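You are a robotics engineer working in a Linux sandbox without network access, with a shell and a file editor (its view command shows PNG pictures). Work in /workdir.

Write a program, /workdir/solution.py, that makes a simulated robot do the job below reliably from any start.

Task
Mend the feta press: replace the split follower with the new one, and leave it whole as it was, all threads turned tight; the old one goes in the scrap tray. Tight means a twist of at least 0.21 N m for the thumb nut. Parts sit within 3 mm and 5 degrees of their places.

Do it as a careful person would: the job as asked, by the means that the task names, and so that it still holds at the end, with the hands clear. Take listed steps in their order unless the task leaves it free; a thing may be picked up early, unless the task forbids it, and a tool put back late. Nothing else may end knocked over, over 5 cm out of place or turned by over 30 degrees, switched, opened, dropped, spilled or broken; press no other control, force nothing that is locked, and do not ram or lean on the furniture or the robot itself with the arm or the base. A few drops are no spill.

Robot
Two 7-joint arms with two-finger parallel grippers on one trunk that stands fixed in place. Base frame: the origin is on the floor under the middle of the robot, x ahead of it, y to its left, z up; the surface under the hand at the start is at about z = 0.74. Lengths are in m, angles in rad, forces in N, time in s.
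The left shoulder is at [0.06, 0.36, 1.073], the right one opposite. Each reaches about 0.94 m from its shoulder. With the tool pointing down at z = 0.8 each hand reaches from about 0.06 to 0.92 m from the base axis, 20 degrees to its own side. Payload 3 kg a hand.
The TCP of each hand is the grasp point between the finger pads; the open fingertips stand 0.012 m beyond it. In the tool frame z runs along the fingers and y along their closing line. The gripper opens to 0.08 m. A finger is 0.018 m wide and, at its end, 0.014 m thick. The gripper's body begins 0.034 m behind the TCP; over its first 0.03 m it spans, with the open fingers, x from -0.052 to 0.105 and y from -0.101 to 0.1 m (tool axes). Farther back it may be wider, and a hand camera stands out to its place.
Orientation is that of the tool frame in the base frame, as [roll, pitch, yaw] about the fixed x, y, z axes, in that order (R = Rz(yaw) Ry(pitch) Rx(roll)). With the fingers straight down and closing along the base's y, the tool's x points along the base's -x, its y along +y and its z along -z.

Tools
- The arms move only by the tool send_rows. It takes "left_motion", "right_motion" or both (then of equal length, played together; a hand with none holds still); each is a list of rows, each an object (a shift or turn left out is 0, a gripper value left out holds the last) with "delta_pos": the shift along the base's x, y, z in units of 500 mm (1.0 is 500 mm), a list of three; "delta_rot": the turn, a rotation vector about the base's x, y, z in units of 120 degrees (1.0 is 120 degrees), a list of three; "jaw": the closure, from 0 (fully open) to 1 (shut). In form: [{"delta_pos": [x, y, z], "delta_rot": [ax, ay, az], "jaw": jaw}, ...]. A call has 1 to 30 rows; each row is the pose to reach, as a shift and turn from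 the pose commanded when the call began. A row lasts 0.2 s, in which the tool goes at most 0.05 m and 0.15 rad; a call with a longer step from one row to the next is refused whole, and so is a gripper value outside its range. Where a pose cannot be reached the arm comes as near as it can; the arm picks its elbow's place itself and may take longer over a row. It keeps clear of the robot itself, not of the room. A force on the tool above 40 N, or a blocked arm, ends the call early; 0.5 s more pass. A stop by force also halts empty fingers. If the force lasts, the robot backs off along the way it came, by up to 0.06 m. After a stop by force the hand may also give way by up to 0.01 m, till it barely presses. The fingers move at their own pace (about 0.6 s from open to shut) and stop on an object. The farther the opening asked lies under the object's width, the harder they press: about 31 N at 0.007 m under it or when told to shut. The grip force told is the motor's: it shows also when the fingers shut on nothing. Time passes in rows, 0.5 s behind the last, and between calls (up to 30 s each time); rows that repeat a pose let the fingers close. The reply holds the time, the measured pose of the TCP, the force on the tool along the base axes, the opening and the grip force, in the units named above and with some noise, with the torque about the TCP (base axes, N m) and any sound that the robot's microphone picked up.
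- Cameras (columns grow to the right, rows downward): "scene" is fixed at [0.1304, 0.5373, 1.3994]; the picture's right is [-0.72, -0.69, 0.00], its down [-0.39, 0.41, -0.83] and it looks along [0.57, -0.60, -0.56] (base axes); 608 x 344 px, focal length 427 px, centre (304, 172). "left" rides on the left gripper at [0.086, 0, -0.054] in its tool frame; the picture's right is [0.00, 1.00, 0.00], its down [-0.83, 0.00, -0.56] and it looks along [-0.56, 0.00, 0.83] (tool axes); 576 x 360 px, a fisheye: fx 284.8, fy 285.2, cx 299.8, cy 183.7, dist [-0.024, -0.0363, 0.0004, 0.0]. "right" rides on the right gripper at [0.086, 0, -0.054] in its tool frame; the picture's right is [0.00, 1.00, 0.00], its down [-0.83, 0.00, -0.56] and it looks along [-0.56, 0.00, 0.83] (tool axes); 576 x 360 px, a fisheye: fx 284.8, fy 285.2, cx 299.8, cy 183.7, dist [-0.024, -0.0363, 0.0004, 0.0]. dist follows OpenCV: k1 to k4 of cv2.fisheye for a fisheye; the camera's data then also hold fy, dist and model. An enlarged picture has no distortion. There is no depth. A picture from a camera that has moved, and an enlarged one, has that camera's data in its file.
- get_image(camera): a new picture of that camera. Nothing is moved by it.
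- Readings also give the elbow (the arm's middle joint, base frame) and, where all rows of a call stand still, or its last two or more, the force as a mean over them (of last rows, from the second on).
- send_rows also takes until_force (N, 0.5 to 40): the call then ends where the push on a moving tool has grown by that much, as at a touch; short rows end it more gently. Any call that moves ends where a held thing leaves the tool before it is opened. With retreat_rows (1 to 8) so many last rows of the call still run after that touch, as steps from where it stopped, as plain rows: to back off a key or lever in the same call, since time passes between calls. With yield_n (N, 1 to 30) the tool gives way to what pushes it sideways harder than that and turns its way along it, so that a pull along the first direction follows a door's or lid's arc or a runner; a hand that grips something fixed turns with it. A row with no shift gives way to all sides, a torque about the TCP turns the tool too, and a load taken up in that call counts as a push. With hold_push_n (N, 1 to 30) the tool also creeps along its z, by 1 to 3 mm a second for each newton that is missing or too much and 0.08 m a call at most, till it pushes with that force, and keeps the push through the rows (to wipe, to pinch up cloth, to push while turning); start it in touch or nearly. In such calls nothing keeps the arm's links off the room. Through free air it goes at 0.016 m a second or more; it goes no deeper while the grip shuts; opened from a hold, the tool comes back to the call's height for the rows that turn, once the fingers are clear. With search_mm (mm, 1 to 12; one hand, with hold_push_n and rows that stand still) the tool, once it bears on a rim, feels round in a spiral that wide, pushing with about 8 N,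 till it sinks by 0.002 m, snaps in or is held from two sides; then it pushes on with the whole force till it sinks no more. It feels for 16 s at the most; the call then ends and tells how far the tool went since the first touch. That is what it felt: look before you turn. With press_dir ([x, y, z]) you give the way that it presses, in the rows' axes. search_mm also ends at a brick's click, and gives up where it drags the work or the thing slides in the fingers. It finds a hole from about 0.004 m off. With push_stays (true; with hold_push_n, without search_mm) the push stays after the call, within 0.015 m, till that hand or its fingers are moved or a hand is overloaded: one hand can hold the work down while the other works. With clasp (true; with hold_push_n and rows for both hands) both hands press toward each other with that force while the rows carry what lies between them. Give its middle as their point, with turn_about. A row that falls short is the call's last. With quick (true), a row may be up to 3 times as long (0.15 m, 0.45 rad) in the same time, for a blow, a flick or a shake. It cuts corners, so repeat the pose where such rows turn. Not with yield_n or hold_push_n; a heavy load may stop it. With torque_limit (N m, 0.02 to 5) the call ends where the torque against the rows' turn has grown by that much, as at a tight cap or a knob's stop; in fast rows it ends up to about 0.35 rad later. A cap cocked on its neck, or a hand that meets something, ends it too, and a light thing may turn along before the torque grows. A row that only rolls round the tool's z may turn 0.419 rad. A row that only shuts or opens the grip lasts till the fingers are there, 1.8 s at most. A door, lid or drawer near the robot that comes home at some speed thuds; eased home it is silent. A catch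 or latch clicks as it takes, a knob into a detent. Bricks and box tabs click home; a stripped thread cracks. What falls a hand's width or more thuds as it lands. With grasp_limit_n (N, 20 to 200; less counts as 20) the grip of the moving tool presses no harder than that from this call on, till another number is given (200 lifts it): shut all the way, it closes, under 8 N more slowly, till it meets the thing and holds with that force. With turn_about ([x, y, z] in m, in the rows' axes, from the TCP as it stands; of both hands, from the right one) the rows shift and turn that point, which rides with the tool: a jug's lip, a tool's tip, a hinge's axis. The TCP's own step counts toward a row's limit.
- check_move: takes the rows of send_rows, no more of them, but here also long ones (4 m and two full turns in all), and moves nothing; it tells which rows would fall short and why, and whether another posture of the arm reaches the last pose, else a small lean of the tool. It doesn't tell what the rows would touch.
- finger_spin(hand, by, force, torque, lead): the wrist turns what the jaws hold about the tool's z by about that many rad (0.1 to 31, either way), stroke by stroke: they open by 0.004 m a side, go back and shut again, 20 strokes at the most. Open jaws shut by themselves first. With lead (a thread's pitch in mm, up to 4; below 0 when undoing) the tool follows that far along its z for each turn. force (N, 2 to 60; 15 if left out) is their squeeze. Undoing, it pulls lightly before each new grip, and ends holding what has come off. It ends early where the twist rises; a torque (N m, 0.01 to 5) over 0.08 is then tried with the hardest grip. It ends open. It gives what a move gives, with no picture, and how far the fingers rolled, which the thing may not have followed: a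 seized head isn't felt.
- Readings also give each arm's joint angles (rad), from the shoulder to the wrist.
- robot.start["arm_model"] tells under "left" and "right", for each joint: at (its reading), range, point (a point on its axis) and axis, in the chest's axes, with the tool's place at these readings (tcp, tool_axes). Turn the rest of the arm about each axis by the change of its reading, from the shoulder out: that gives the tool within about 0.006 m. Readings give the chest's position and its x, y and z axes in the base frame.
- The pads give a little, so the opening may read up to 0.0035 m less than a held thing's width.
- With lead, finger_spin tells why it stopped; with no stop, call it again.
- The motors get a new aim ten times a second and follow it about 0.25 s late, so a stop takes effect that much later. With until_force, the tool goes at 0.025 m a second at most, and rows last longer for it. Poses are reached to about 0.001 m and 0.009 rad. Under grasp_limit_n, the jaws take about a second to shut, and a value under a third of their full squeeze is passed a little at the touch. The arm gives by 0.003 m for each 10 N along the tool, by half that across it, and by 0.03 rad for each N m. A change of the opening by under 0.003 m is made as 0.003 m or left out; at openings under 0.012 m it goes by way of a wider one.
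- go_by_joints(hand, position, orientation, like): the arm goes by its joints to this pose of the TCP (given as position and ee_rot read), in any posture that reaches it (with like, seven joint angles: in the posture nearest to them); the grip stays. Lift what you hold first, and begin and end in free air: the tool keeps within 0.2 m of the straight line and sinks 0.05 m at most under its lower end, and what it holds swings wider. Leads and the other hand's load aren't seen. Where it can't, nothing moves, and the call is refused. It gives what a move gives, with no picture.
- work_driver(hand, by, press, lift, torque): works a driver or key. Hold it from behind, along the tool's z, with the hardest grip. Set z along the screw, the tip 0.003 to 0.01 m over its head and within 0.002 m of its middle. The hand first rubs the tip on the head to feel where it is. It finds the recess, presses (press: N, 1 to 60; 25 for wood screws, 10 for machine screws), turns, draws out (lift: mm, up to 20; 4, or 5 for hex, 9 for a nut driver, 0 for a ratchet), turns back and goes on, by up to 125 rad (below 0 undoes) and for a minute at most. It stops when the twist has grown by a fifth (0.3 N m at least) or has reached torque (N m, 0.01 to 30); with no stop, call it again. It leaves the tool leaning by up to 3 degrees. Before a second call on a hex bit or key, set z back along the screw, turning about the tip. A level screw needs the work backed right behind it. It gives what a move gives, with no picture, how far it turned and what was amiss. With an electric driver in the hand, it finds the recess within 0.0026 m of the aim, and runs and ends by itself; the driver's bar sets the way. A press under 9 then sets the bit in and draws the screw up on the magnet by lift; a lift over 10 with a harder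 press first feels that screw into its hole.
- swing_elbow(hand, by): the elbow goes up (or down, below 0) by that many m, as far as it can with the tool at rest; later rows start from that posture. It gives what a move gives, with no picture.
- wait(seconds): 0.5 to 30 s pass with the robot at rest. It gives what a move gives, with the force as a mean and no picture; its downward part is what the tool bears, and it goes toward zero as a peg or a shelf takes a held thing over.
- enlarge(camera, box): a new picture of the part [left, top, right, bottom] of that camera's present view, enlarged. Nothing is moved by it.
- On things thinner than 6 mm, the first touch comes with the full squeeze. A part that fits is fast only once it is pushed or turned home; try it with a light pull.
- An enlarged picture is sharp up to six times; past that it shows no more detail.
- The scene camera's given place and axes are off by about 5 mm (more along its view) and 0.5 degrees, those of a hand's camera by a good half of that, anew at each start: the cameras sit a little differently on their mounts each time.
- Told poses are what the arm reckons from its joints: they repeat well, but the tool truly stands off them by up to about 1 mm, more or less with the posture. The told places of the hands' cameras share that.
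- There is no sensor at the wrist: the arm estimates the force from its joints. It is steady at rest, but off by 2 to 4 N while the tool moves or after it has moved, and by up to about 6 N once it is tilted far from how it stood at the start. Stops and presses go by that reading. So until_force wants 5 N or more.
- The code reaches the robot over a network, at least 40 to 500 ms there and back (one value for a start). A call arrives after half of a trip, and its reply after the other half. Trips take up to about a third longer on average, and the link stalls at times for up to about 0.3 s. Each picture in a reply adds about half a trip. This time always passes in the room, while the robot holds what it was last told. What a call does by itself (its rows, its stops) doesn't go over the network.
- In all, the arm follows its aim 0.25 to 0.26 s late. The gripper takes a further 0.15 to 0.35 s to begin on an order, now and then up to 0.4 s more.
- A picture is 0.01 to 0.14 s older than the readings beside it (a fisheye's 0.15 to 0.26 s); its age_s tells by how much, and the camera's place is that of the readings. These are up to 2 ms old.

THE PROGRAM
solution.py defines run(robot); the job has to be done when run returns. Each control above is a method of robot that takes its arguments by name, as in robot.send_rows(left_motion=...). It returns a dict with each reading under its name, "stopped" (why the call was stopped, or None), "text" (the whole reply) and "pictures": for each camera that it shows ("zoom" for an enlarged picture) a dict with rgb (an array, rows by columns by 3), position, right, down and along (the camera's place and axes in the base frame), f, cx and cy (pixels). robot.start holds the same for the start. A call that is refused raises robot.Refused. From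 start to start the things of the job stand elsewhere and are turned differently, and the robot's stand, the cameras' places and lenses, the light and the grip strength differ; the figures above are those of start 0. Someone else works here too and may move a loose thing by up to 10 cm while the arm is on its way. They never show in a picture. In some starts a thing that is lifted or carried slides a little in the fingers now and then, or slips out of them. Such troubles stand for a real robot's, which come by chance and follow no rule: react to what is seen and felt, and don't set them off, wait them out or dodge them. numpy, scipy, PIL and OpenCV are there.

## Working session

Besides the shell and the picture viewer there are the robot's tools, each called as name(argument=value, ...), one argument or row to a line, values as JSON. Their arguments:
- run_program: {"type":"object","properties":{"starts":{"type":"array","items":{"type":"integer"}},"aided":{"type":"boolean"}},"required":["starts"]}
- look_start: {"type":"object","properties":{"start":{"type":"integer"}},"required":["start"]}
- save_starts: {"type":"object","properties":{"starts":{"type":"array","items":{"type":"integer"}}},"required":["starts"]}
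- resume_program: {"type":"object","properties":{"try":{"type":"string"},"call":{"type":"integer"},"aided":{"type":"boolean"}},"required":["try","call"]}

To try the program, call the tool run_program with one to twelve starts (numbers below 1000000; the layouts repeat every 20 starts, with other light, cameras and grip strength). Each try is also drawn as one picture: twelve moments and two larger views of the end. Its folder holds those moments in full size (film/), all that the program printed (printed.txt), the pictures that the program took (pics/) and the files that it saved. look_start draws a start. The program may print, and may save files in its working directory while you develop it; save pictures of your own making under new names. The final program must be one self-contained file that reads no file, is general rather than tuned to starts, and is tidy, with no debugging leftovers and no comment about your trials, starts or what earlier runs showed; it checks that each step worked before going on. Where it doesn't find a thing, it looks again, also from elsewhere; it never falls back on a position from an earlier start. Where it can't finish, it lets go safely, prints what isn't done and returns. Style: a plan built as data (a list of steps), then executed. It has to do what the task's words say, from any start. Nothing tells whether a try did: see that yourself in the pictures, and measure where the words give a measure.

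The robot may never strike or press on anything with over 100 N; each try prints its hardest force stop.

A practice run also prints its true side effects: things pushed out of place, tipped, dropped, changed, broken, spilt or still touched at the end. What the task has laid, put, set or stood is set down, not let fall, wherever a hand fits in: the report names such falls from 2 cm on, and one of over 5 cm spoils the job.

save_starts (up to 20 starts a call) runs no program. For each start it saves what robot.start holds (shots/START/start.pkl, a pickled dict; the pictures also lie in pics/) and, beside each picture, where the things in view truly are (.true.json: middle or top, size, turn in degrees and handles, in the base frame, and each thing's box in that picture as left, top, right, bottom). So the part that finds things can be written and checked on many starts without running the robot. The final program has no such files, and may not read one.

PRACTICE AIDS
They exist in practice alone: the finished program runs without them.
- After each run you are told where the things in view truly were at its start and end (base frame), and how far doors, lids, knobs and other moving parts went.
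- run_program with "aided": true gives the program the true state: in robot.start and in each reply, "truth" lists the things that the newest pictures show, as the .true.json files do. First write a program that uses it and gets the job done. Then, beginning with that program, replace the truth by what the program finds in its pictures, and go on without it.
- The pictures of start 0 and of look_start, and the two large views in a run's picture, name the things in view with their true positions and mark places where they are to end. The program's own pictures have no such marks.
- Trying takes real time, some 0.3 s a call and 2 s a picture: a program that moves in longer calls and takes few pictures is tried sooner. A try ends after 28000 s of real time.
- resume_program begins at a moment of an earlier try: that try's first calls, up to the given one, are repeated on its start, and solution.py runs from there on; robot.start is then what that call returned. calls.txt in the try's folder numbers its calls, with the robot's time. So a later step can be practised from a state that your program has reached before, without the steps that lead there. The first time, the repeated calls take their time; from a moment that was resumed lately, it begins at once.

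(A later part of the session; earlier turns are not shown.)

```bash
cd /workdir && cat src/g_job.py src/h*
```

```text
# ---------------------------------------------------------------- the work

PITCH = 1.25 * MM
STROKE = 5 * np.pi / 4
NUT_OPENING = NUT.width + 12 * MM
TIGHT = 0.21
TOUCH = 6
YAWS = np.arange(-3.6, 1.05, 0.1)
LEANS = (-0.45, -0.2, 0.0, 0.25, 0.5, 0.8, 0.95, 1.1)
SETTING_LEANS = (-0.45, 0.8)
CALIBRATION_VIEWS = [(2.1, 0.025, 0), (0.7, 0.025, 0), (-0.7, 0.025, 0), (-2.1, 0.025, 0),
                     (-1.0, 0.08, 0.04), (1.0, 0.14, -0.04)]
LOOKOUTS = [(0, 0, 0), (0, 0, -1.6), (0, 0, 0.9), (0, 0, -3.0), (0, 1, 0), (0, -1, 0), (-1, 0, 0), (-1, 1, 0),
            (-1, -1, 0), (1, 0, 0), (1, 1, 0), (1, -1, 0), (0, 2, 0), (0, -2, 0)]
PROBES = [(0, 0), (-1, 0), (1, 0), (0, 1), (0, -1), (0, 0), (-2, 0), (2, 0),
          (1.4, 1.4), (-1.4, -1.4), (1.4, -1.4), (-1.4, 1.4)]


class Job:
    def __init__(self, robot):
        self.scene = Scene()
        self.arms = {hand: Arm(robot, hand) for hand in SIDES}
        self.arm = self.arms["left"]
        self.blocked_places, self.blocked_grips = [], []

    # -------- getting about

    def cruise(self, arm):
        """The least height of the TCP at which the hand and its load pass over everything."""
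        return self.scene.top + 0.02 + max(FINGERTIP, arm.held.kind.grip if arm.held else 0)

    def travel(self, arm, target, opening=None):
        """Go up, across and down to the target."""
        turning = np.linalg.norm(rotvec(target.R @ arm.aim.R.T)) > 0.1
        if turning or gap(arm.aim.p, target.p) > 0.015:
            if arm.aim.p[2] < self.cruise(arm) - MM:
                arm.rise(self.cruise(arm) - arm.aim.p[2])
            if target.p[2] < self.cruise(arm) - MM:
                arm.move(Pose(at_height(target.p, self.cruise(arm)), target.R), opening)
                opening = None
        arm.move(target, opening)

    def rest(self, arm):
        home = Pose(np.array([0.42, arm.side * 0.46, 1.05]), down())
        if arm.strained:
            arm.go(Pose(at_height(arm.aim.p, home.p[2]), arm.aim.R))
            arm.unwind(home)
        elif gap(arm.aim.p, home.p) > 0.01:
            self.travel(arm, home)

    def use(self, arm):
        """Make room for this arm."""
        for other in self.arms.values():
            if other is not arm:
                self.rest(other)
        self.arm = arm
        return arm

    def nearest(self, *points):
        return min(self.arms.values(), key=lambda arm: max(gap(arm.shoulder, point) for point in points))

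    # -------- choosing how to hold the hand

    @staticmethod
    def wide(thing):
        return thing.kind.width + 0.02

    def room(self, thing, tool, shut=False):
        """How far the hand, shut or open for this thing, stays from all others on its way down to this pose."""
        return self.scene.clearance(tool(hand_points(0.0 if shut else self.wide(thing))), thing)

    def merit(self, arm, thing, tool, shut=False):
        """How well the hand works at this pose: with room round it, its wrist in reach and not wound up."""
        room, yaw = self.room(thing, tool, shut), arm.side * heading(tool)
        strain = max(0.0, gap(tool(-0.2 * UP), arm.shoulder) - REACH) + (1.05 < yaw < 2.6)
        strain += tool(hand_points(0))[:, 2].min() < TABLE - 2 * MM
        return 50 * min(room, 0.002) + 10 * min(room, 0.005) + min(room, 0.02) - 0.003 * abs(yaw) - 10 * strain

    def grip_pose(self, thing, yaw, lean=0.0):
        """The tool's pose, near this yaw, for holding the thing with the fingertips clear of the ground.

        Long things are taken across; a nut or spacer that lies on its side may also be taken by its ends.
        """
        lengthwise = thing.pose.R[:, 1 if thing.kind is BAR else 2]
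        if np.hypot(*lengthwise[:2]) > TOPPLED:
            period = np.pi / 2 if thing.kind in (NUT, SPACER) else np.pi
            yaw += wrap(np.arctan2(lengthwise[1], lengthwise[0]) - yaw, period)
        point = thing.pose(thing.kind.grip * UP)
        lowest = self.scene.floor(point, thing) + FINGERTIP * np.cos(lean) + (9 * abs(np.sin(lean)) + 1.5) * MM
        return Pose(at_height(point, max(point[2], lowest)), down(yaw, lean))

    def best_grip(self, arm, thing):
        """The yaw and lean to take the thing at: along its axis, as far as there is room for that."""
        def merit(attitude):
            tool = self.grip_pose(thing, *attitude)
            askew = np.arccos(np.clip(-tool.R[:, 2] @ thing.pose.R[:, 2], -1, 1))
            failures = sum(gap(tool.p, failed.p) < 0.02 and np.linalg.norm(rotvec(tool.R @ failed.R.T)) < 0.3
                           for failed in self.blocked_grips)
            return self.merit(arm, thing, tool) - 0.1 * askew - 0.1 * failures

        yaw, lean = max(grid(arm.side * YAWS, [0.0] if thing.seated else LEANS), key=merit)
        return heading(self.grip_pose(thing, yaw)), lean

    @staticmethod
    def carrying(arm, place, yaw):
        """The tool's pose, near this yaw, that stands the held thing at the place, as upright as the hand can."""
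        kind, (x, y, z) = arm.held.kind, arm.grip.R[:, 2]
        rotation = down(yaw)
        if abs(y) < 0.7 and (z > 0 or np.hypot(x, y) > (0.005 if kind is BAR else 0.025)):
            lean = np.clip(np.arctan2(x, -z), *SETTING_LEANS)
            rotation = rotation @ spin([-y, 0, 0]) @ spin([0, lean, 0])
        if kind is BAR:
            rotation = turn(wrap(place.yaw - Pose(place.p, rotation @ arm.grip.R).yaw, np.pi)) @ rotation
        return Pose(place.p + kind.shape.depth(rotation @ arm.grip.R) * UP - rotation @ arm.grip.p, rotation)

    def best_yaw(self, arm, place):
        """The yaw at which to put the held thing at the place."""
        tools = [self.carrying(arm, place, yaw) for yaw in arm.side * YAWS]
        return heading(max(tools, key=lambda tool: self.merit(arm, arm.held, tool)))

    # -------- finding things

    def find(self, arm, thing):
        """Look for a thing that isn't where it was thought to be, from one place after another."""
        scene = self.scene
        if thing.seated:
            self.find(arm, scene.base)
            if thing.name not in scene.parts or scene.gauge(arm, thing, reach=0.02):
                return
        behind = -0.03 if arm.held and arm.held.kind is FOLLOWER else 0.06
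        last = thing.pose
        for ahead, aside, wound in LOOKOUTS:
            centre, yaw = last.p + 0.16 * np.array([ahead, aside, 0]), arm.side * wound
            lookout = arm.within_reach(at_height(centre - turn(yaw)[:, 0] * behind, self.cruise(arm) + 0.06))
            if lookout[0] > 0.25:
                self.travel(arm, Pose(lookout, down(yaw)), None if arm.held else FULL_OPENING)
                if scene.seek(arm, thing, centre, 0.13, last.yaw) and (not thing.astray or self.verify(arm, thing)):
                    thing.seated = False
                    return
                thing.pose = last
        thing.astray = True
        raise Trouble(f"the {thing.name} was not found")

    def verify(self, arm, thing):
        """Is the fallen thing at the same place when it is seen from nearer by?"""
        middle = thing.middle
        self.hover(arm, at_height(middle, self.scene.top), [-0.03, 0, 0.04], arm.yaw)
        return self.scene.identify(arm, thing, thing.pose) and gap(middle, thing.middle) < 0.01

    def stays(self, arm, thing):
        """Look at the thing: is it still where the hand is making for?"""
        before = thing.pose.p
        if not self.scene.gauge(arm, thing):
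            self.find(arm, thing)
            return False
        return gap(before, thing.pose.p) < 4 * MM

    def hover(self, arm, point, offset, yaw):
        """Go to where the point lies at this offset in the tool's frame, as nearly as the arm reaches."""
        self.travel(arm, Pose(arm.within_reach(point - down(yaw) @ offset), down(yaw)))

    def sight(self, arm, thing, offset, yaw):
        """Measure a thing with its top at this offset from the tool, until it keeps its place."""
        for _ in range(5):
            self.hover(arm, thing.pose(thing.kind.height * UP), offset, yaw)
            if self.stays(arm, thing):
                return thing.pose.p
        raise Trouble(f"the {thing.name} could not be measured")

    # -------- taking and setting down

    def approach(self, arm, thing):
        """Bring the open fingers round the thing, following it if it has been moved."""
        for count in range(6):
            if gap(arm.shoulder, thing.pose.p) > REACH + 0.02:
                raise Trouble(f"the {thing.name} is out of the {arm.hand} hand's reach")
            attitude = self.best_grip(arm, thing)
            tool = self.grip_pose(thing, *attitude)
            room, failures = self.room(thing, tool), sum(gap(tool.p, other.p) < 0.02 for other in self.blocked_grips)
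            if thing.kind in (NUT, SPACER) and not thing.seated and (room < 0 or failures > 1) and count % 3 < 2:
                self.rake(arm, thing)
                continue
            over = tool.shifted((thing.kind.height - thing.kind.grip + 0.04) * UP)
            cramped = thing.astray or room < 3 * MM
            self.travel(arm, Pose(at_height(over.p, self.cruise(arm)), over.R) if cramped else over, self.wide(thing))
            stopped = cramped and arm.go(over, step=0.005, until_force=10)
            if not stopped and not self.stays(arm, thing):
                continue
            if stopped or arm.go(self.grip_pose(thing, *attitude), step=0.005, until_force=8):
                self.blocked_grips.append(tool)
                arm.rise(0.03)
            elif self.stays(arm, thing):
                arm.settle(self.grip_pose(thing, *attitude), 0.6 * MM)
                return
            else:
                arm.rise(0.04)
        raise Trouble(f"the fingers did not get round the {thing.name}")

    def rake(self, arm, thing):
        """Draw a small thing that the fingers cannot get round toward open ground, under their shut tips."""
        middle, floor = thing.middle, self.scene.floor(thing.middle, thing)
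        foot, top = at_height(middle, floor + 3 * MM), at_height(middle, 2 * middle[2] - floor)

        def openness(way):
            rooms = [self.scene.clearance(foot + [share * way], thing) for share in (0.4, 0.8, 1.2, 2.0)]
            return min(rooms) + 0.3 * rooms[-1]

        def merit(tool):
            return min(self.merit(arm, thing, pose, True) for pose in (tool, tool.shifted(way))) + 0.05 * tool.tilt

        way = max((turn(angle) @ [0.03, 0, 0] for angle in np.arange(16) * np.pi / 8), key=openness)
        tool = max((Pose(top - down(yaw, lean) @ [-9 * MM * np.sign(lean), 0, FINGERTIP], down(yaw, lean))
                    for yaw, lean in grid(arm.side * YAWS, LEANS)), key=merit)
        self.travel(arm, Pose(at_height(tool.p, self.cruise(arm)), tool.R), 0.0)
        arm.go(tool.shifted(8 * MM * UP), step=0.005, until_force=10)
        if self.lower(arm, tool, beyond=8 * MM) < 6 * MM:
            arm.go(arm.aim.shifted(-1.5 * MM * UP))
            arm.go(arm.aim.shifted(way), step=3 * MM, until_force=15)
        arm.rise(0.03, step=0.01)
        thing.astray = True
        self.find(arm, thing)

    @staticmethod
    def grasp(arm, thing):
        """Shut the fingers on the thing; returns its pose in the tool."""
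        arm.fingers(0, grasp_limit_n=200)
        kind, grip = thing.kind, arm.tool.inverse() * thing.pose
        by_its_ends = abs(grip.R[1, 2]) > 0.7
        if abs(arm.opening - (kind.height if by_its_ends else kind.width)) > 4 * MM:
            raise Trouble(f"the fingers missed the {thing.name}")
        return grip.shifted([0, -grip((kind.height / 2 if by_its_ends else kind.grip) * UP)[1], 0])

    def pick(self, arm, thing):
        """Take the thing and lift it clear."""
        fitted = gap(thing.pose.p, self.scene.seat_of(thing).p) < 0.01
        if fitted and thing.kind is NUT:
            arm.grip = self.unscrew(arm, thing)
        else:
            self.approach(arm, thing)
            arm.grip = self.grasp(arm, thing)
        arm.held, thing.seated, thing.astray = thing, False, False
        if fitted:
            arm.rise(max(0.0, self.entry(thing) + 0.008 - (arm.tool * arm.grip).p[2]), step=0.006)
        arm.rise(0.015, step=0.01)
        self.check_hold(arm)

    def check_hold(self, arm):
        if not self.scene.gauge_held(arm):
            arm.pause()
            raise Trouble(f"the {arm.held.name} is not in the hand as it should be")

    @staticmethod
    def lower(arm, target, step=2 * MM, force=TOUCH, beyond=3 * MM):
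        """Lower the held thing until it bears; returns how far above the target that was."""
        arm.go(target.shifted(-beyond * UP), step=step, until_force=force)
        return arm.tool.p[2] - target.p[2]

    def release(self, arm):
        thing, arm.held = arm.held, None
        thing.pose, thing.astray = arm.tool * arm.grip, True
        arm.fingers(self.wide(thing) - 4 * MM)
        arm.rise(thing.kind.height - thing.kind.grip + 0.04, step=0.02)

    def set_down(self, arm, place):
        thing, yaw = arm.held, self.best_yaw(arm, place)
        self.travel(arm, self.carrying(arm, place, yaw).shifted(0.03 * UP))
        self.scene.gauge_held(arm)
        target = self.carrying(arm, place, yaw)
        arm.go(target.shifted(8 * MM * UP), step=0.005, until_force=8)
        if not any(self.lower(arm, target) < 5 * MM for _ in range(2)):
            self.blocked_places.append(place.p)
            raise Trouble(f"something is in the way under the {thing.name}")
        self.release(arm)
        if thing.pose.tilt > TOPPLED or not self.scene.gauge(arm, thing):
            raise Trouble(f"the {thing.name} is not yet seen to stand upright")
        thing.astray = False

    def berth(self, arm):
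        """A free place for the held thing on the table in front of the board."""
        thing, board = arm.held, self.scene.board.pose
        front = BOARD.shape.solids[0].half[0] + 0.04 + np.min(thing.kind.shape.solids[0].half)
        wish = np.clip(board.inverse()(self.scene.base.pose.p)[1] + thing.berth, -0.3, 0.34)
        outline = thing.kind.shape.outline(Pose(np.zeros(3)), -UP)[0]
        for nearer, aside in sorted(grid(np.arange(0, 0.11, 0.02), np.arange(-0.3, 0.31, 0.02)), key=np.linalg.norm):
            place = board * Pose(np.array([-front - nearer, wish + aside, 0.0]))
            if (gap(place.p, arm.shoulder) < REACH - 0.02 and all(gap(place.p, p) > 0.05 for p in self.blocked_places)
                    and self.scene.clearance(place(outline), thing) > 0.03
                    and self.room(thing, self.carrying(arm, place, self.best_yaw(arm, place))) > 0.012):
                return place
        raise Trouble(f"there is no free place for the {thing.name}")

    def fetch(self, thing, goal):
        """Get the thing squarely into a hand that reaches the goal, by way of the table if need be."""
        for _ in range(3):
            arm = self.nearest(thing.pose.p, goal)
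            if max(gap(arm.shoulder, thing.pose.p), gap(arm.shoulder, goal)) > REACH:
< truncated lines 299-310 >
...p[2] + (self.scene.hoop.seat[2] + HOOP.height if thing.kind is FOLLOWER
                                            else BASE.height)

    def measure_seat(self, arm, thing, yaw):
        """Where the held part has to go, from a look at the hoop or the studs beside it."""
        scene, above = self.scene, self.cruise(arm) - self.entry(thing)
        if thing.kind is FOLLOWER:
            return Pose(self.sight(arm, scene.hoop, [0.05, 0, above], yaw))
        if thing.kind is BAR:
            beside = np.sign(down(yaw)[0, 1]) * 0.045
            left, right = [self.sight(arm, stud, [0.03, beside, above], yaw) for stud in scene.studs.values()]
            if abs(gap(left, right) - 2 * STUD_SPAN * MM) > 2.5 * MM:
                raise Trouble("the press was moved between the looks at its studs")
            scene.put(scene.base, Pose(at_height((left + right) / 2, scene.base.pose.p[2]),
                                       turn(np.arctan2(right[0] - left[0], left[1] - right[1]))))
            return scene.seat_of(thing)
        stud = min(scene.studs.values(), key=lambda stud: gap(stud.seat, thing.seat))
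        tip = self.sight(arm, stud, [0, 0, thing.kind.grip + 0.022], yaw)
        return Pose(at_height(tip, scene.landing_of(thing).p[2]))

    def insert(self, arm, seat, yaw):
        """Lower the held part into its seat; where it lands on the rim, try a little to the side."""
        thing = arm.held
        depth = self.entry(thing) - seat.p[2]
        for probe in PROBES:
            self.check_hold(arm)
            target = self.carrying(arm, seat.shifted(turn(yaw) @ [*probe, 0] * 1.2 * MM), yaw)
            over = target.shifted((depth + 3 * MM) * UP)
            if gap(arm.aim.p, over.p) > 5 * MM:
                arm.move(Pose(at_height(over.p, arm.aim.p[2]), over.R))
            arm.settle(over)
            arm.go(target.shifted(max(0, depth - 8 * MM) * UP), step=MM, until_force=TOUCH)
            left = arm.tool.p[2] - target.p[2]
            for force in (TOUCH, 10):
                if 2 * MM < left < depth - 2.5 * MM:
                    left = self.lower(arm, target, 3 * MM, force, 0.0 if thing.kind is SPACER else 3 * MM)
            if left <= 2 * MM:
                return
            arm.move(Pose(at_height(arm.aim.p, over.p[2]), arm.aim.R), step=0.006)
        raise Trouble(f"the {thing.name} does not go into its place")

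    def centre_follower(self, arm):
        """Nudge the follower, and the loose hoop with it, to the middle of the base."""
        offset = at_height(self.scene.base.pose.p - (arm.tool * arm.grip).p, 0)
        if MM < np.linalg.norm(offset) < 5 * MM:
            arm.go(arm.aim.shifted(offset + MM * UP), step=MM, until_force=TOUCH)

    # -------- turning nuts

    def ring(self, arm, nut, wound):
        """Stand the open fingers round the nut, the wrist wound so far from its middle; returns the nut's rise.

        Small misses are left alone, since the loose press would follow every correction.
        """
        for _ in range(4):
            if gap(arm.tool.p, nut.pose.p) > 5 * MM or arm.tool.p[2] > nut.pose.p[2] + 0.025:
                self.approach(arm, nut)
            if arm.roll(arm.middle_yaw + wound - arm.yaw, opening=NUT_OPENING):
                raise Trouble(f"the hand was stopped while going round the {nut.name}")
            if self.stays(arm, nut):
                miss = nut.pose(NUT.grip * UP) - arm.tool.p
                if np.linalg.norm(miss) > 2.2 * MM:
                    arm.move(arm.aim.shifted(0.7 * miss))
                return nut.pose.p[2] - self.scene.seat_of(nut).p[2]
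        raise Trouble(f"the {nut.name} does not keep its place")

    @staticmethod
    def stroke(arm, by, opening=None, **options):
        """Turn the nut, following the thread."""
        return arm.roll(by, by * PITCH / (2 * np.pi), opening, **options)

    @staticmethod
    def unclasp(arm):
        """Open the fingers round the nut, and shift the hand the way that the nut drew it."""
        drawn = arm.read("force")
        arm.fingers(NUT_OPENING)
        pull = at_height(drawn - arm.read("force"), 0)
        if np.linalg.norm(pull) > 3:
            arm.move(arm.aim.shifted(np.clip(pull, -8, 8) * 0.25 * MM))

    def unscrew(self, arm, nut):
        """Turn the nut past the end of its thread, till a light pull finds it free; returns its pose in the tool."""
        spare = 0
        for _ in range(20):
            wound = -STROKE / 2 if spare > 0 else np.clip(-arm.middle_yaw, -1.0, 1.0)
            spare = 2 if self.ring(arm, nut, wound) < THREAD_LENGTH - 0.8 * MM else spare - 1
            grip = self.grasp(arm, nut)
            if spare < 0:
                gripped, slack = arm.aim, arm.steady("force")
                arm.rise(4 * MM, step=2 * MM)
                if slack - arm.steady("force") < 5:
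                    return grip
                arm.move(gripped)
                spare = 1
            self.stroke(arm, STROKE / 2 - wound)
            self.unclasp(arm)
        raise Trouble(f"the {nut.name} does not come off its thread")

    def wring(self, arm):
        """Turn the nut on in small steps till it stops and its corners begin to part the fingers.

        Returns the twist that it bore then; 0 if it has not stopped yet.
        """
        arm.fingers(0, grasp_limit_n=200)
        narrowest, twists, parted = arm.opening, [], False
        while len(twists) < 40 and not parted:
            self.stroke(arm, -0.08)
            twists.append(arm.read("wrist_torque")[2])
            narrowest = min(narrowest, arm.opening)
            parted = len(twists) > 1 and arm.opening > narrowest + 0.45 * MM
        self.unclasp(arm)
        return np.mean(twists[-2:]) - arm.steady("wrist_torque") if parted else 0.0

    # -------- the steps of the plan

    def survey(self):
        scene = self.scene
        for spread, height in ((0.2, 1.1), (0.16, 1.2), (0.3, 1.05)):
            for arm in self.arms.values():
                self.travel(arm, Pose(np.array([0.45, arm.side * spread, height]), down()), FULL_OPENING)
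            for arm in self.arms.values():
                if scene.board.pose is None:
                    scene.seek(arm, scene.board, np.array([0.62, 0, TABLE]), (0.14, 0.26), spread=0.25)
            if scene.board.pose is None:
                continue
            wanted = [(scene.base, "left right", (0.1, 0.25)), (scene.tray, "left right", (0.13, 0.35)),
                      (scene.parts["new follower"], "right left", (0.15, 0.35))]
            for thing, hands, reach in wanted:
                for hand in hands.split():
                    if thing.pose is None:
                        scene.seek(self.arms[hand], thing, scene.board.pose.p, reach, scene.board.pose.yaw)
            if all(thing.pose is not None for thing, _, _ in wanted):
                return
        raise Trouble("the board, the press, the tray and the new follower were not all found")

    def calibrate(self, hand):
        """Find how the hand's camera sits on its mount, from views all round the nearer nut."""
        arm, nut = self.use(self.arms[hand]), self.scene.parts[f"{hand} nut"]
        self.sight(arm, nut, [0, 0, 0.04], 0.0)
        middle, crown = arm.middle_yaw, NUT.height * UP
        views, crowns = [], []
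        for wound, height, aside in CALIBRATION_VIEWS:
            rotation = down(middle + wound)
            arm.move(Pose(nut.pose.p + crown - rotation @ [0, aside, height], rotation))
            seen = self.scene.measure(arm, nut, [Pose(nut.pose.p)], [0.01, 0.01, 0.01, 0, 0, 0], 0.015)
            if seen:
                views.append(seen[0])
                crowns.append(seen[1].pose.p + crown)
        if len(views) < len(CALIBRATION_VIEWS) - 1:
            raise Trouble(f"the {nut.name} was not seen from all sides")
        nut.pose = Pose(arm.calibrate(views, crowns, self.scene.seat_of(nut).p[2] + NUT.height) - crown)
        self.scene.gauge(arm, self.scene.base)

    def take_off(self, name):
        thing = self.scene.parts[name]
        if thing.seated:
            arm = self.use(self.nearest(thing.pose.p))
            self.pick(arm, thing)
            self.set_down(arm, self.berth(arm))

    def scrap(self, name):
        thing, tray = self.scene.parts[name], self.scene.tray
        arm = self.fetch(thing, tray.pose.p)
        self.sight(arm, tray, [0.04, 0, self.cruise(arm) - tray.pose.p[2] - TRAY.height], 0.0)
        self.set_down(arm, Pose(at_height(tray.pose.p, self.scene.floor(tray.pose.p, thing))))
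        if not self.scene.gauge(arm, tray) or gap(tray.pose.p, thing.pose.p) > 0.022:
            raise Trouble(f"the {name} is not in the tray")

    def put_on(self, name):
        scene, thing = self.scene, self.scene.parts[name]
        if thing.seated:
            return
        arm = self.fetch(thing, scene.seat_of(thing).p)
        yaw = self.best_yaw(arm, scene.seat_of(thing))
        seat = self.measure_seat(arm, thing, yaw)
        if thing.kind is FOLLOWER:
            scene.gauge(arm, scene.base)
            yaw = self.best_yaw(arm, seat)
        self.insert(arm, seat, yaw)
        if thing.kind is FOLLOWER:
            self.centre_follower(arm)
        self.release(arm)
        if not self.confirm_seat(arm, thing, thing.pose):
            raise Trouble(f"the {name} does not sit in its place")

    def confirm_seat(self, arm, thing, guess):
        """Look whether the part sits in its place on the press, and note it."""
        thing.seated = True
        thing.seated = self.scene.gauge(arm, thing, guess) and self.scene.sits(thing)
        thing.astray = not thing.seated
        return thing.seated

    def run_down(self, name, short):
        """Screw the nut on until it stands so far short of its seat, by its height and by the way it has come."""
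        nut = self.scene.parts[name]
        self.put_on(name)
        arm = self.use(self.nearest(nut.pose.p))
        for count in range(16):
            rise = self.ring(arm, nut, STROKE / 2)
            nut.summit = max(nut.summit, rise)
            if count == 5 and nut.summit - rise < 1.5 * MM:
                nut.seated = False
                break
            to_go = rise - (nut.summit - THREAD_LENGTH) / 2
            by = (to_go - short) / PITCH * 2 * np.pi
            stopped = by > 0 and self.stroke(arm, -min(by, STROKE), 0, grasp_limit_n=30, torque_limit=0.5)
            self.unclasp(arm)
            if by < STROKE or (stopped and to_go < 2.5 * MM):
                return arm.rise(0.04)
        raise Trouble(f"the {name} does not run down its thread")

    def tighten(self, name):
        """Wring the nut until it has twice borne well over the twist that counts as tight."""
        nut = self.scene.parts[name]
        arm, firm = self.use(self.nearest(nut.pose.p)), 0
        for count in range(12):
            self.ring(arm, nut, STROKE / 2 - 0.3 * (count % 3))
            firm += self.wring(arm) > 1.5 * TIGHT
            if firm == 2:
                return arm.rise(0.04)
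        raise Trouble(f"the {name} does not get tight")

    def withdraw(self):
        for arm in self.arms.values():
            self.rest(arm)

    # -------- when a step fails

    def recover(self):
        """Get the working hand clear and empty, and stand up whatever has fallen."""
        arm = self.arm
        arm.pause()
        if not arm.held:
            arm.go(arm.aim.shifted(max(0, self.cruise(arm) - arm.aim.p[2]) * UP), max(arm.opening, NUT_OPENING))
        if arm.strained:
            self.rest(arm)
        if arm.held:
            self.set_down(arm, self.berth(arm))
        for thing in self.scene.parts.values():
            if thing.astray:
                self.retrieve(thing)

    def retrieve(self, thing):
        """Find a fallen part and set it aside, turning it toward upright as far as the hand can lean."""
        scene, last = self.scene, thing.pose
        arm, landing = self.use(self.nearest(last.p)), scene.landing_of(thing)
        if gap(last.p, landing.p) < 0.1:
            self.hover(arm, at_height(landing.p, scene.top), [0, 0, 0.04], 0.0)
            if self.confirm_seat(arm, thing, landing):
                return
        if thing.pose is last:
            self.find(arm, thing)
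            arm = self.use(self.nearest(thing.pose.p))
        self.pick(arm, thing)
        self.set_down(arm, self.berth(arm))

    def give_up(self):
        """Lower whatever the hand still holds until it bears, let go, and take the hands away."""
        arm = self.arm
        if arm.held:
            arm.go(Pose(at_height(arm.aim.p, TABLE), arm.aim.R), step=0.005, until_force=8)
            self.release(arm)
        self.withdraw()


# ---------------------------------------------------------------- the plan

ATTEMPTS = 4
RECOVERIES = 8
PLAN = [
    ("find the press, the tray and the new follower", Job.survey),
    ("check the right hand's camera", Job.calibrate, "right"),
    ("check the left hand's camera", Job.calibrate, "left"),
    ("unscrew the left thumb nut", Job.take_off, "left nut"),
    ("unscrew the right thumb nut", Job.take_off, "right nut"),
    ("take off the right spacer", Job.take_off, "right spacer"),
    ("take off the left spacer", Job.take_off, "left spacer"),
    ("take off the crossbar", Job.take_off, "crossbar"),
    ("put the split follower in the scrap tray", Job.scrap, "split follower"),
    ("put the new follower in the hoop", Job.put_on, "new follower"),
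    ("put the crossbar back", Job.put_on, "crossbar"),
    ("put the left spacer back", Job.put_on, "left spacer"),
    ("put the right spacer back", Job.put_on, "right spacer"),
    ("screw on the right thumb nut", Job.run_down, "right nut", 0.0),
    ("screw on the left thumb nut", Job.run_down, "left nut", 1.2 * MM),
    ("tighten the left thumb nut", Job.tighten, "left nut"),
    ("tighten the right thumb nut", Job.tighten, "right nut"),
    ("take the hands away", Job.withdraw),
]


def attempt(robot, action, *arguments):
    """Try one action; says what went wrong, if anything did."""
    try:
        action(*arguments)
        return True
    except (Trouble, robot.Refused) as trouble:
        print(f"Trouble: {trouble}")
        return False


def carry_out(robot, job, action, arguments):
    """Do one step of the plan, tidying up and trying again where it fails."""
    for _ in range(ATTEMPTS):
        if attempt(robot, action, job, *arguments):
            return True
        if not any(attempt(robot, job.recover) for _ in range(RECOVERIES)):
            break
    return False


def run(robot):
    job = Job(robot)
    for index, (_, action, *arguments) in enumerate(PLAN):
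        if not carry_out(robot, job, action, arguments):
            attempt(robot, job.give_up)
            print("Not done: " + "; ".join(step[0] for step in PLAN[index:]) + ".")
            return
    print("The press has its new follower and is tight again; the split one is in the scrap tray.")
```

```bash
cd /workdir && sed -n 292,316p src/g_job.py; cat src/a_head.py src/c_models.py src/e_arm.py
```

```text
        raise Trouble(f"there is no free place for the {thing.name}")

    def fetch(self, thing, goal):
        """Get the thing squarely into a hand that reaches the goal, by way of the table if need be."""
        for _ in range(3):
            arm = self.nearest(thing.pose.p, goal)
            if max(gap(arm.shoulder, thing.pose.p), gap(arm.shoulder, goal)) > REACH:
                arm, thing.berth = self.nearest(thing.pose.p), 0.0
            self.pick(self.use(arm), thing)
            if gap(arm.shoulder, goal) <= REACH and arm.grip.tilt > np.pi - 0.15:
                return arm
            self.set_down(arm, self.berth(arm))
        raise Trouble(f"the {thing.name} cannot be brought to its place")

    # -------- fitting parts

    def entry(self, thing):
        """The height at which the part's foot meets the hoop or the studs."""
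        return self.scene.base.pose.p[2] + (self.scene.hoop.seat[2] + HOOP.height if thing.kind is FOLLOWER
                                            else BASE.height)

    def measure_seat(self, arm, thing, yaw):
        """Where the held part has to go, from a look at the hoop or the studs beside it."""
        scene, above = self.scene, self.cruise(arm) - self.entry(thing)
        if thing.kind is FOLLOWER:
"""Mend the feta press: swap its split follower for the new one and put it together again.

Parts are found by fitting the outlines of simple solid models to the edges in the hand
cameras' pictures. The job is the list PLAN at the end of this file; every step checks its result.
Lengths are in m, except in the part models, which are written in mm.
"""
from dataclasses import dataclass, field, replace

import cv2
import numpy as np
from scipy.spatial.transform import Rotation

cv2.setNumThreads(1)

MM = 0.001
UP = np.array([0.0, 0.0, 1.0])


class Trouble(Exception):
    """A step did not work out; it may be tried again."""


def turn(yaw):
    return Rotation.from_rotvec(yaw * UP).as_matrix()


def rotvec(matrix):
    return Rotation.from_matrix(matrix).as_rotvec()


def spin(vector):
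    return Rotation.from_rotvec(vector).as_matrix()


def wrap(angle, period=2 * np.pi):
    return (angle + period / 2) % period - period / 2


def gap(a, b):
    """Level distance between two points."""
    return float(np.hypot(a[0] - b[0], a[1] - b[1]))


def at_height(point, z):
    return np.array([point[0], point[1], z])


def grid(*ticks):
    return np.stack(np.meshgrid(*ticks), -1).reshape(-1, len(ticks))


@dataclass
class Pose:
    p: np.ndarray
    R: np.ndarray = field(default_factory=lambda: np.eye(3))

    def __call__(self, points):
        return np.asarray(points) @ self.R.T + self.p

    def __mul__(self, other):
        return Pose(self(other.p), self.R @ other.R)

    def inverse(self):
        return Pose(-self.R.T @ self.p, self.R.T)

    def shifted(self, by):
        return Pose(self.p + by, self.R)

    @property
    def yaw(self):
        return float(np.arctan2(self.R[1, 0], self.R[0, 0]))

    @property
    def tilt(self):
        return float(np.arccos(np.clip(self.R[2, 2], -1, 1)))


@dataclass(eq=False)
class Kind:
    """A sort of thing.

    period: the turn after which it looks the same, 0 if it is round. grip: the TCP's height over its foot.
    tips: the angles from upright at which it may come to rest after a fall.
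    """
    shape: Shape
    height: float
    period: float = 0.0
    width: float = 0.0
    grip: float = 0.0
    tips: tuple = ()

    @property
    def grain(self):
        """The step of a search for it in a wide picture."""
        return 1.4 * self.shape.step

    def resting(self, point, rotation):
        """Its pose when it rests, turned so, with its middle over this point of the ground."""
        return Pose(point - at_height(rotation[:, 2] * self.height / 2, -self.shape.depth(rotation)), rotation)

    def attitudes(self):
        """The ways in which it may lie other than upright."""
        return [turn(yaw) @ spin([0, tip, 0]) for tip in self.tips
                for yaw in np.linspace(0, 2 * np.pi, 1 if tip == np.pi else 16, endpoint=False)]


STUD_SPAN = 75
NUT = Kind(Shape([cylinder(15.9, 6.3, 15), cylinder(9, 0, 6.3), cylinder(14.6, 15, 15.9, drawn=False)],
                 [(0, 0, 16, 4.33), (0, 0, 16, 14.9), (0, 0, 0, 4.33)]),
           16 * MM, width=31 * MM, grip=14 * MM, tips=(0.95, np.pi / 2, np.pi))
SPACER = Kind(Shape([cylinder(11, 0.6, 19.6)], [(0, 0, 20, 4.6), (0, 0, 0, 4.6)]),
              20 * MM, width=22 * MM, grip=16 * MM, tips=(np.pi / 2,))
BAR = Kind(Shape([box(31.6, 196, 0, 16)], [(0, STUD_SPAN, 16, 5), (0, -STUD_SPAN, 16, 5)], 3 * MM),
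           16 * MM, np.pi, width=32 * MM, grip=17 * MM)
FOLLOWER = Kind(Shape([cylinder(43.5, 1.5, 28.6), cylinder(14.8, 28.6, 88.8)], step=3 * MM),
                90 * MM, width=30 * MM, grip=78 * MM, tips=(np.pi / 2,))
HOOP = Kind(Shape([cylinder(47.9, 8, 60, wall=3.3)], [(0, 0, 60, 44.6)], 3 * MM), 60 * MM)
STUD = Kind(Shape([cylinder(4, -10, -1.5), cylinder(2.9, -1.5, -0.1, drawn=False)], [(0, 0, 0, 2.95)], 0.8 * MM), 0.0)
BASE = Kind(Shape([box(130, 200, 0, 20), cylinder(3.8, 26, 157, y=STUD_SPAN), cylinder(3.8, 26, 157, y=-STUD_SPAN)],
                  step=4 * MM), 158 * MM, np.pi)
TRAY = Kind(Shape([box(138, 138, 0, 24.5, wall=5)], step=4 * MM), 25 * MM, np.pi / 2)
BOARD = Kind(Shape([box(260, 700, 0, 9), box(244, 684, 8.5, 9.1)], step=7 * MM), 9 * MM, np.pi)


# ---------------------------------------------------------------- moving

FULL_OPENING = 0.08
FINGERTIP = 0.012
REACH = 0.765


def down(yaw=0.0, lean=0.0):
    """The tool pointing down. At yaw 0 its camera is on the robot's side; a lean raises the camera."""
    return turn(yaw) @ np.diag([-1.0, 1.0, -1.0]) @ spin([0, lean, 0])


def heading(tool):
    return wrap(tool.yaw + np.pi)


def hand_shape(opening):
    """Fingers and palm in the tool's frame, as they stand in the camera's way."""
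    half = opening / 2 / MM
    return Shape([box(20, 16, -10, 12.5, y=side * (half + 7.5)) for side in (1, -1)]
                 + [box(24, 30, -40, -10, y=side * (half + 16)) for side in (1, -1)]
                 + [box(66, 202, -64, -34)])


def hand_points(opening):
    """Points on the fingers, the palm and the wrist, in the tool's frame."""
    half = opening / 2 / MM
    finger = np.vstack([grid([-9, 0, 9], half + np.array([0, 7, 14]), [12]),
                        grid([-11, 0, 11], half + np.array([8, 18, 28]), [-12])])
    return MM * np.vstack([finger, finger * [1, -1, 1],
                           grid(np.linspace(-33, 33, 9), np.linspace(-101, 101, 26), [-34, -64]),
                           grid(np.linspace(-52, 105, 21), np.linspace(-30, 30, 8), [-34, -64]),
                           grid(np.linspace(-55, 55, 8), np.linspace(-55, 55, 8), [-110, -160])])


class Arm:
    """One arm with its camera.

    aim: the pose last commanded. grip: the held thing's pose in the tool. strained: its posture has hindered it.
    """

    def __init__(self, robot, hand):
        self.robot, self.hand, self.reply = robot, hand, robot.start
        self.side = 1 if hand == "left" else -1
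        model = robot.start["arm_model"][hand]
        self.shoulder = np.array(model["point"][0])
        self.wrist_middle = np.mean(model["range"][6])
        self.aim = self.tool
        self.lens = robot.start["pictures"][hand]
        self.camera = self.tool.inverse() * View(self.lens).camera
        self.mount = np.zeros(6)
        self.held = self.grip = None
        self.strained = False

    def read(self, name):
        return np.array(self.reply[f"{self.hand}_{name}"])

    @property
    def tool(self):
        return Pose(self.read("position"), Rotation.from_euler("xyz", self.read("ee_rot")).as_matrix())

    @property
    def opening(self):
        return float(self.read("grip_width"))

    @property
    def yaw(self):
        return heading(self.aim)

    @property
    def middle_yaw(self):
        """The yaw at which the wrist joint stands in the middle of its range."""
        return self.yaw + self.side * (self.wrist_middle - self.read("joint angles")[6])

    def within_reach(self, point):
        """The point, drawn toward the shoulder if it lies too far out."""
        out = at_height(point - self.shoulder, 0)
        return point - out * max(0.0, 1 - REACH / np.linalg.norm(out))

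    def send(self, steps, opening=None, **options):
        """One call: first the fingers, then the (shift, turn) steps from the aim. Returns why it fell short."""
        rows = [] if opening is None else [{"jaw": float(np.clip(1 - opening / FULL_OPENING, 0, 1))}]
        rows += [{"delta_pos": (shift / 0.5).tolist(), "delta_rot": (swing / np.radians(120)).tolist()}
                 for shift, swing in steps]
        self.reply = self.robot.send_rows(**{f"{self.hand}_motion": rows}, **options)
        if steps:
            self.aim = Pose(self.aim.p + steps[-1][0], spin(steps[-1][1]) @ self.aim.R)
        stopped = self.reply["stopped"]
        if not stopped and np.linalg.norm(self.tool.p - self.aim.p) > 8 * MM:
            stopped, self.strained = "the hand fell short of its aim", True
        if stopped:
            self.aim = self.tool
        self.feel_load()
        return stopped

    def feel_load(self):
        """Note it if the held thing is gone."""
        if self.held and self.opening < 8 * MM:
            thing, self.held = self.held, None
            thing.pose, thing.astray = self.tool * self.grip, True
            raise Trouble(f"the {thing.name} has slipped from the {self.hand} hand")

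    def go(self, target, opening=None, step=0.04, **options):
        """Move straight to the target, turning the way that the wrist joint allows."""
        start = self.aim
        change = target.R @ start.R.T
        twist = np.arctan2(change[1, 0] - change[0, 1], change[0, 0] + change[1, 1])
        spare = self.middle_yaw - self.yaw
        twist = spare + wrap(twist - spare)
        shift, swing = target.p - start.p, rotvec(change @ turn(-twist))
        count = int(np.ceil(max(1, np.linalg.norm(shift) / step, (abs(twist) + np.linalg.norm(swing)) / 0.14)))
        path = [Pose(start.p + share * shift, spin(share * swing) @ turn(share * twist) @ start.R)
                for share in np.arange(1, count + 1) / count]
        for first in range(0, count, 22):
            steps = [(pose.p - self.aim.p, rotvec(pose.R @ self.aim.R.T)) for pose in path[first:first + 22]]
            steps += steps[-1:] * (first + 22 >= count)
            stopped = self.send(steps, None if first else opening, **options)
            if stopped:
                return stopped
        if np.linalg.norm(self.tool.p - self.aim.p) > 2 * MM:
            self.aim = self.tool
        return None

    def move(self, target, opening=None, **options):
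        """As go, where nothing ought to be met."""
        stopped = self.go(target, opening, **options)
        if stopped:
            raise Trouble(f"the {self.hand} hand was stopped: {stopped}")

    def unwind(self, target):
        """Go to the target by the joints, into a posture like that at the start."""
        self.reply = self.robot.go_by_joints(hand=self.hand, position=target.p.tolist(),
                                             orientation=Rotation.from_matrix(target.R).as_euler("xyz").tolist(),
                                             like=list(self.robot.start[f"{self.hand}_joint angles"]))
        self.aim, self.strained = self.tool, False
        self.feel_load()

    def rise(self, by, **options):
        self.move(self.aim.shifted(by * UP), **options)

    def settle(self, target, tolerance=0.4 * MM):
        """Move to the target and trim away what the joints' readings show to be left."""
        for _ in range(3):
            self.move(target)
            miss, skew = self.tool.p - target.p, rotvec(self.tool.R @ target.R.T)
            if np.hypot(*miss[:2]) < tolerance and np.linalg.norm(skew) < 0.012:
                return
            self.aim = Pose(target.p + 0.7 * miss, spin(0.7 * skew) @ target.R)
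        self.aim = target

    def roll(self, by, rise=0.0, opening=None, rate=0.4, **options):
        """Turn about the tool's own axis, anticlockwise as seen from above."""
        count = int(np.ceil(abs(by) / rate)) or 1
        axis = -self.aim.R[:, 2]
        return self.send([(share * rise * axis, share * by * axis) for share in np.arange(1, count + 1) / count],
                         opening, **options)

    def fingers(self, opening, **options):
        self.send([], opening, **options)

    def pause(self):
        self.reply = self.robot.wait(seconds=0.5)
        self.feel_load()

    def steady(self, name):
        """The upright part of the force or the torque, with the arm at rest."""
        readings = []
        for _ in range(3):
            self.pause()
            readings.append(self.read(name)[2])
        return float(np.mean(readings))

    def look(self):
        return View(self.robot.get_image(camera=self.hand)["pictures"][self.hand], self.mount)

    def look_closely(self, points, margin):
        """An enlarged view of the points and so much round them, or None if they are out of sight."""
        camera = self.tool * self.camera
        axes = dict(zip(("right", "down", "along"), camera.R.T))
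        wide = View({**self.lens, "position": camera.p, **axes}, self.mount)
        pixels, border = wide.project(points), margin / wide.pixel_size(points.mean(0))
        low, high = pixels.min(0) - border, pixels.max(0) + border
        middle, half = (low + high) / 2, max(40, (high - low).max() / 2)
        size = wide.picture["rgb"].shape[1::-1]
        low, high = np.maximum(middle - half, 0), np.minimum(middle + half, size)
        if (high - low).min() < 40:
            return None
        reply = self.robot.enlarge(camera=self.hand, box=[int(edge) for edge in (*low, *high)])
        return View(reply["pictures"]["zoom"], self.mount)

    def calibrate(self, views, points, height):
        """Correct the camera's mount from views of one point of known height, seen at these places."""
        rows, misses = [], []
        for view, point in zip(views, points):
            ray = (point - view.eye) / np.linalg.norm(point - view.eye)
            weight = (np.eye(3) - np.outer(ray, ray)) / (0.25 * MM) + np.outer(ray, ray) / MM
            swing = np.cross(np.eye(3), view.camera.inverse()(point)).T
            rows.append(weight @ np.c_[view.camera.R, view.camera.R @ swing, -np.eye(3)])
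            misses.append(-weight @ point)
        prior = np.diag([1 / 0.003] * 3 + [1 / 0.005] * 3 + [0, 0, 1 / 0.0003])
        matrix = np.vstack([*rows, prior])
        wanted = np.concatenate([*misses, prior @ np.r_[-self.mount, 0, 0, height]])
        solution = np.linalg.lstsq(matrix, wanted, rcond=None)[0]
        if np.abs(matrix @ solution - wanted).max() > 8:
            raise Trouble(f"the {self.hand} camera's views do not agree")
        self.mount = self.mount + solution[:6]
        return solution[6:]
```

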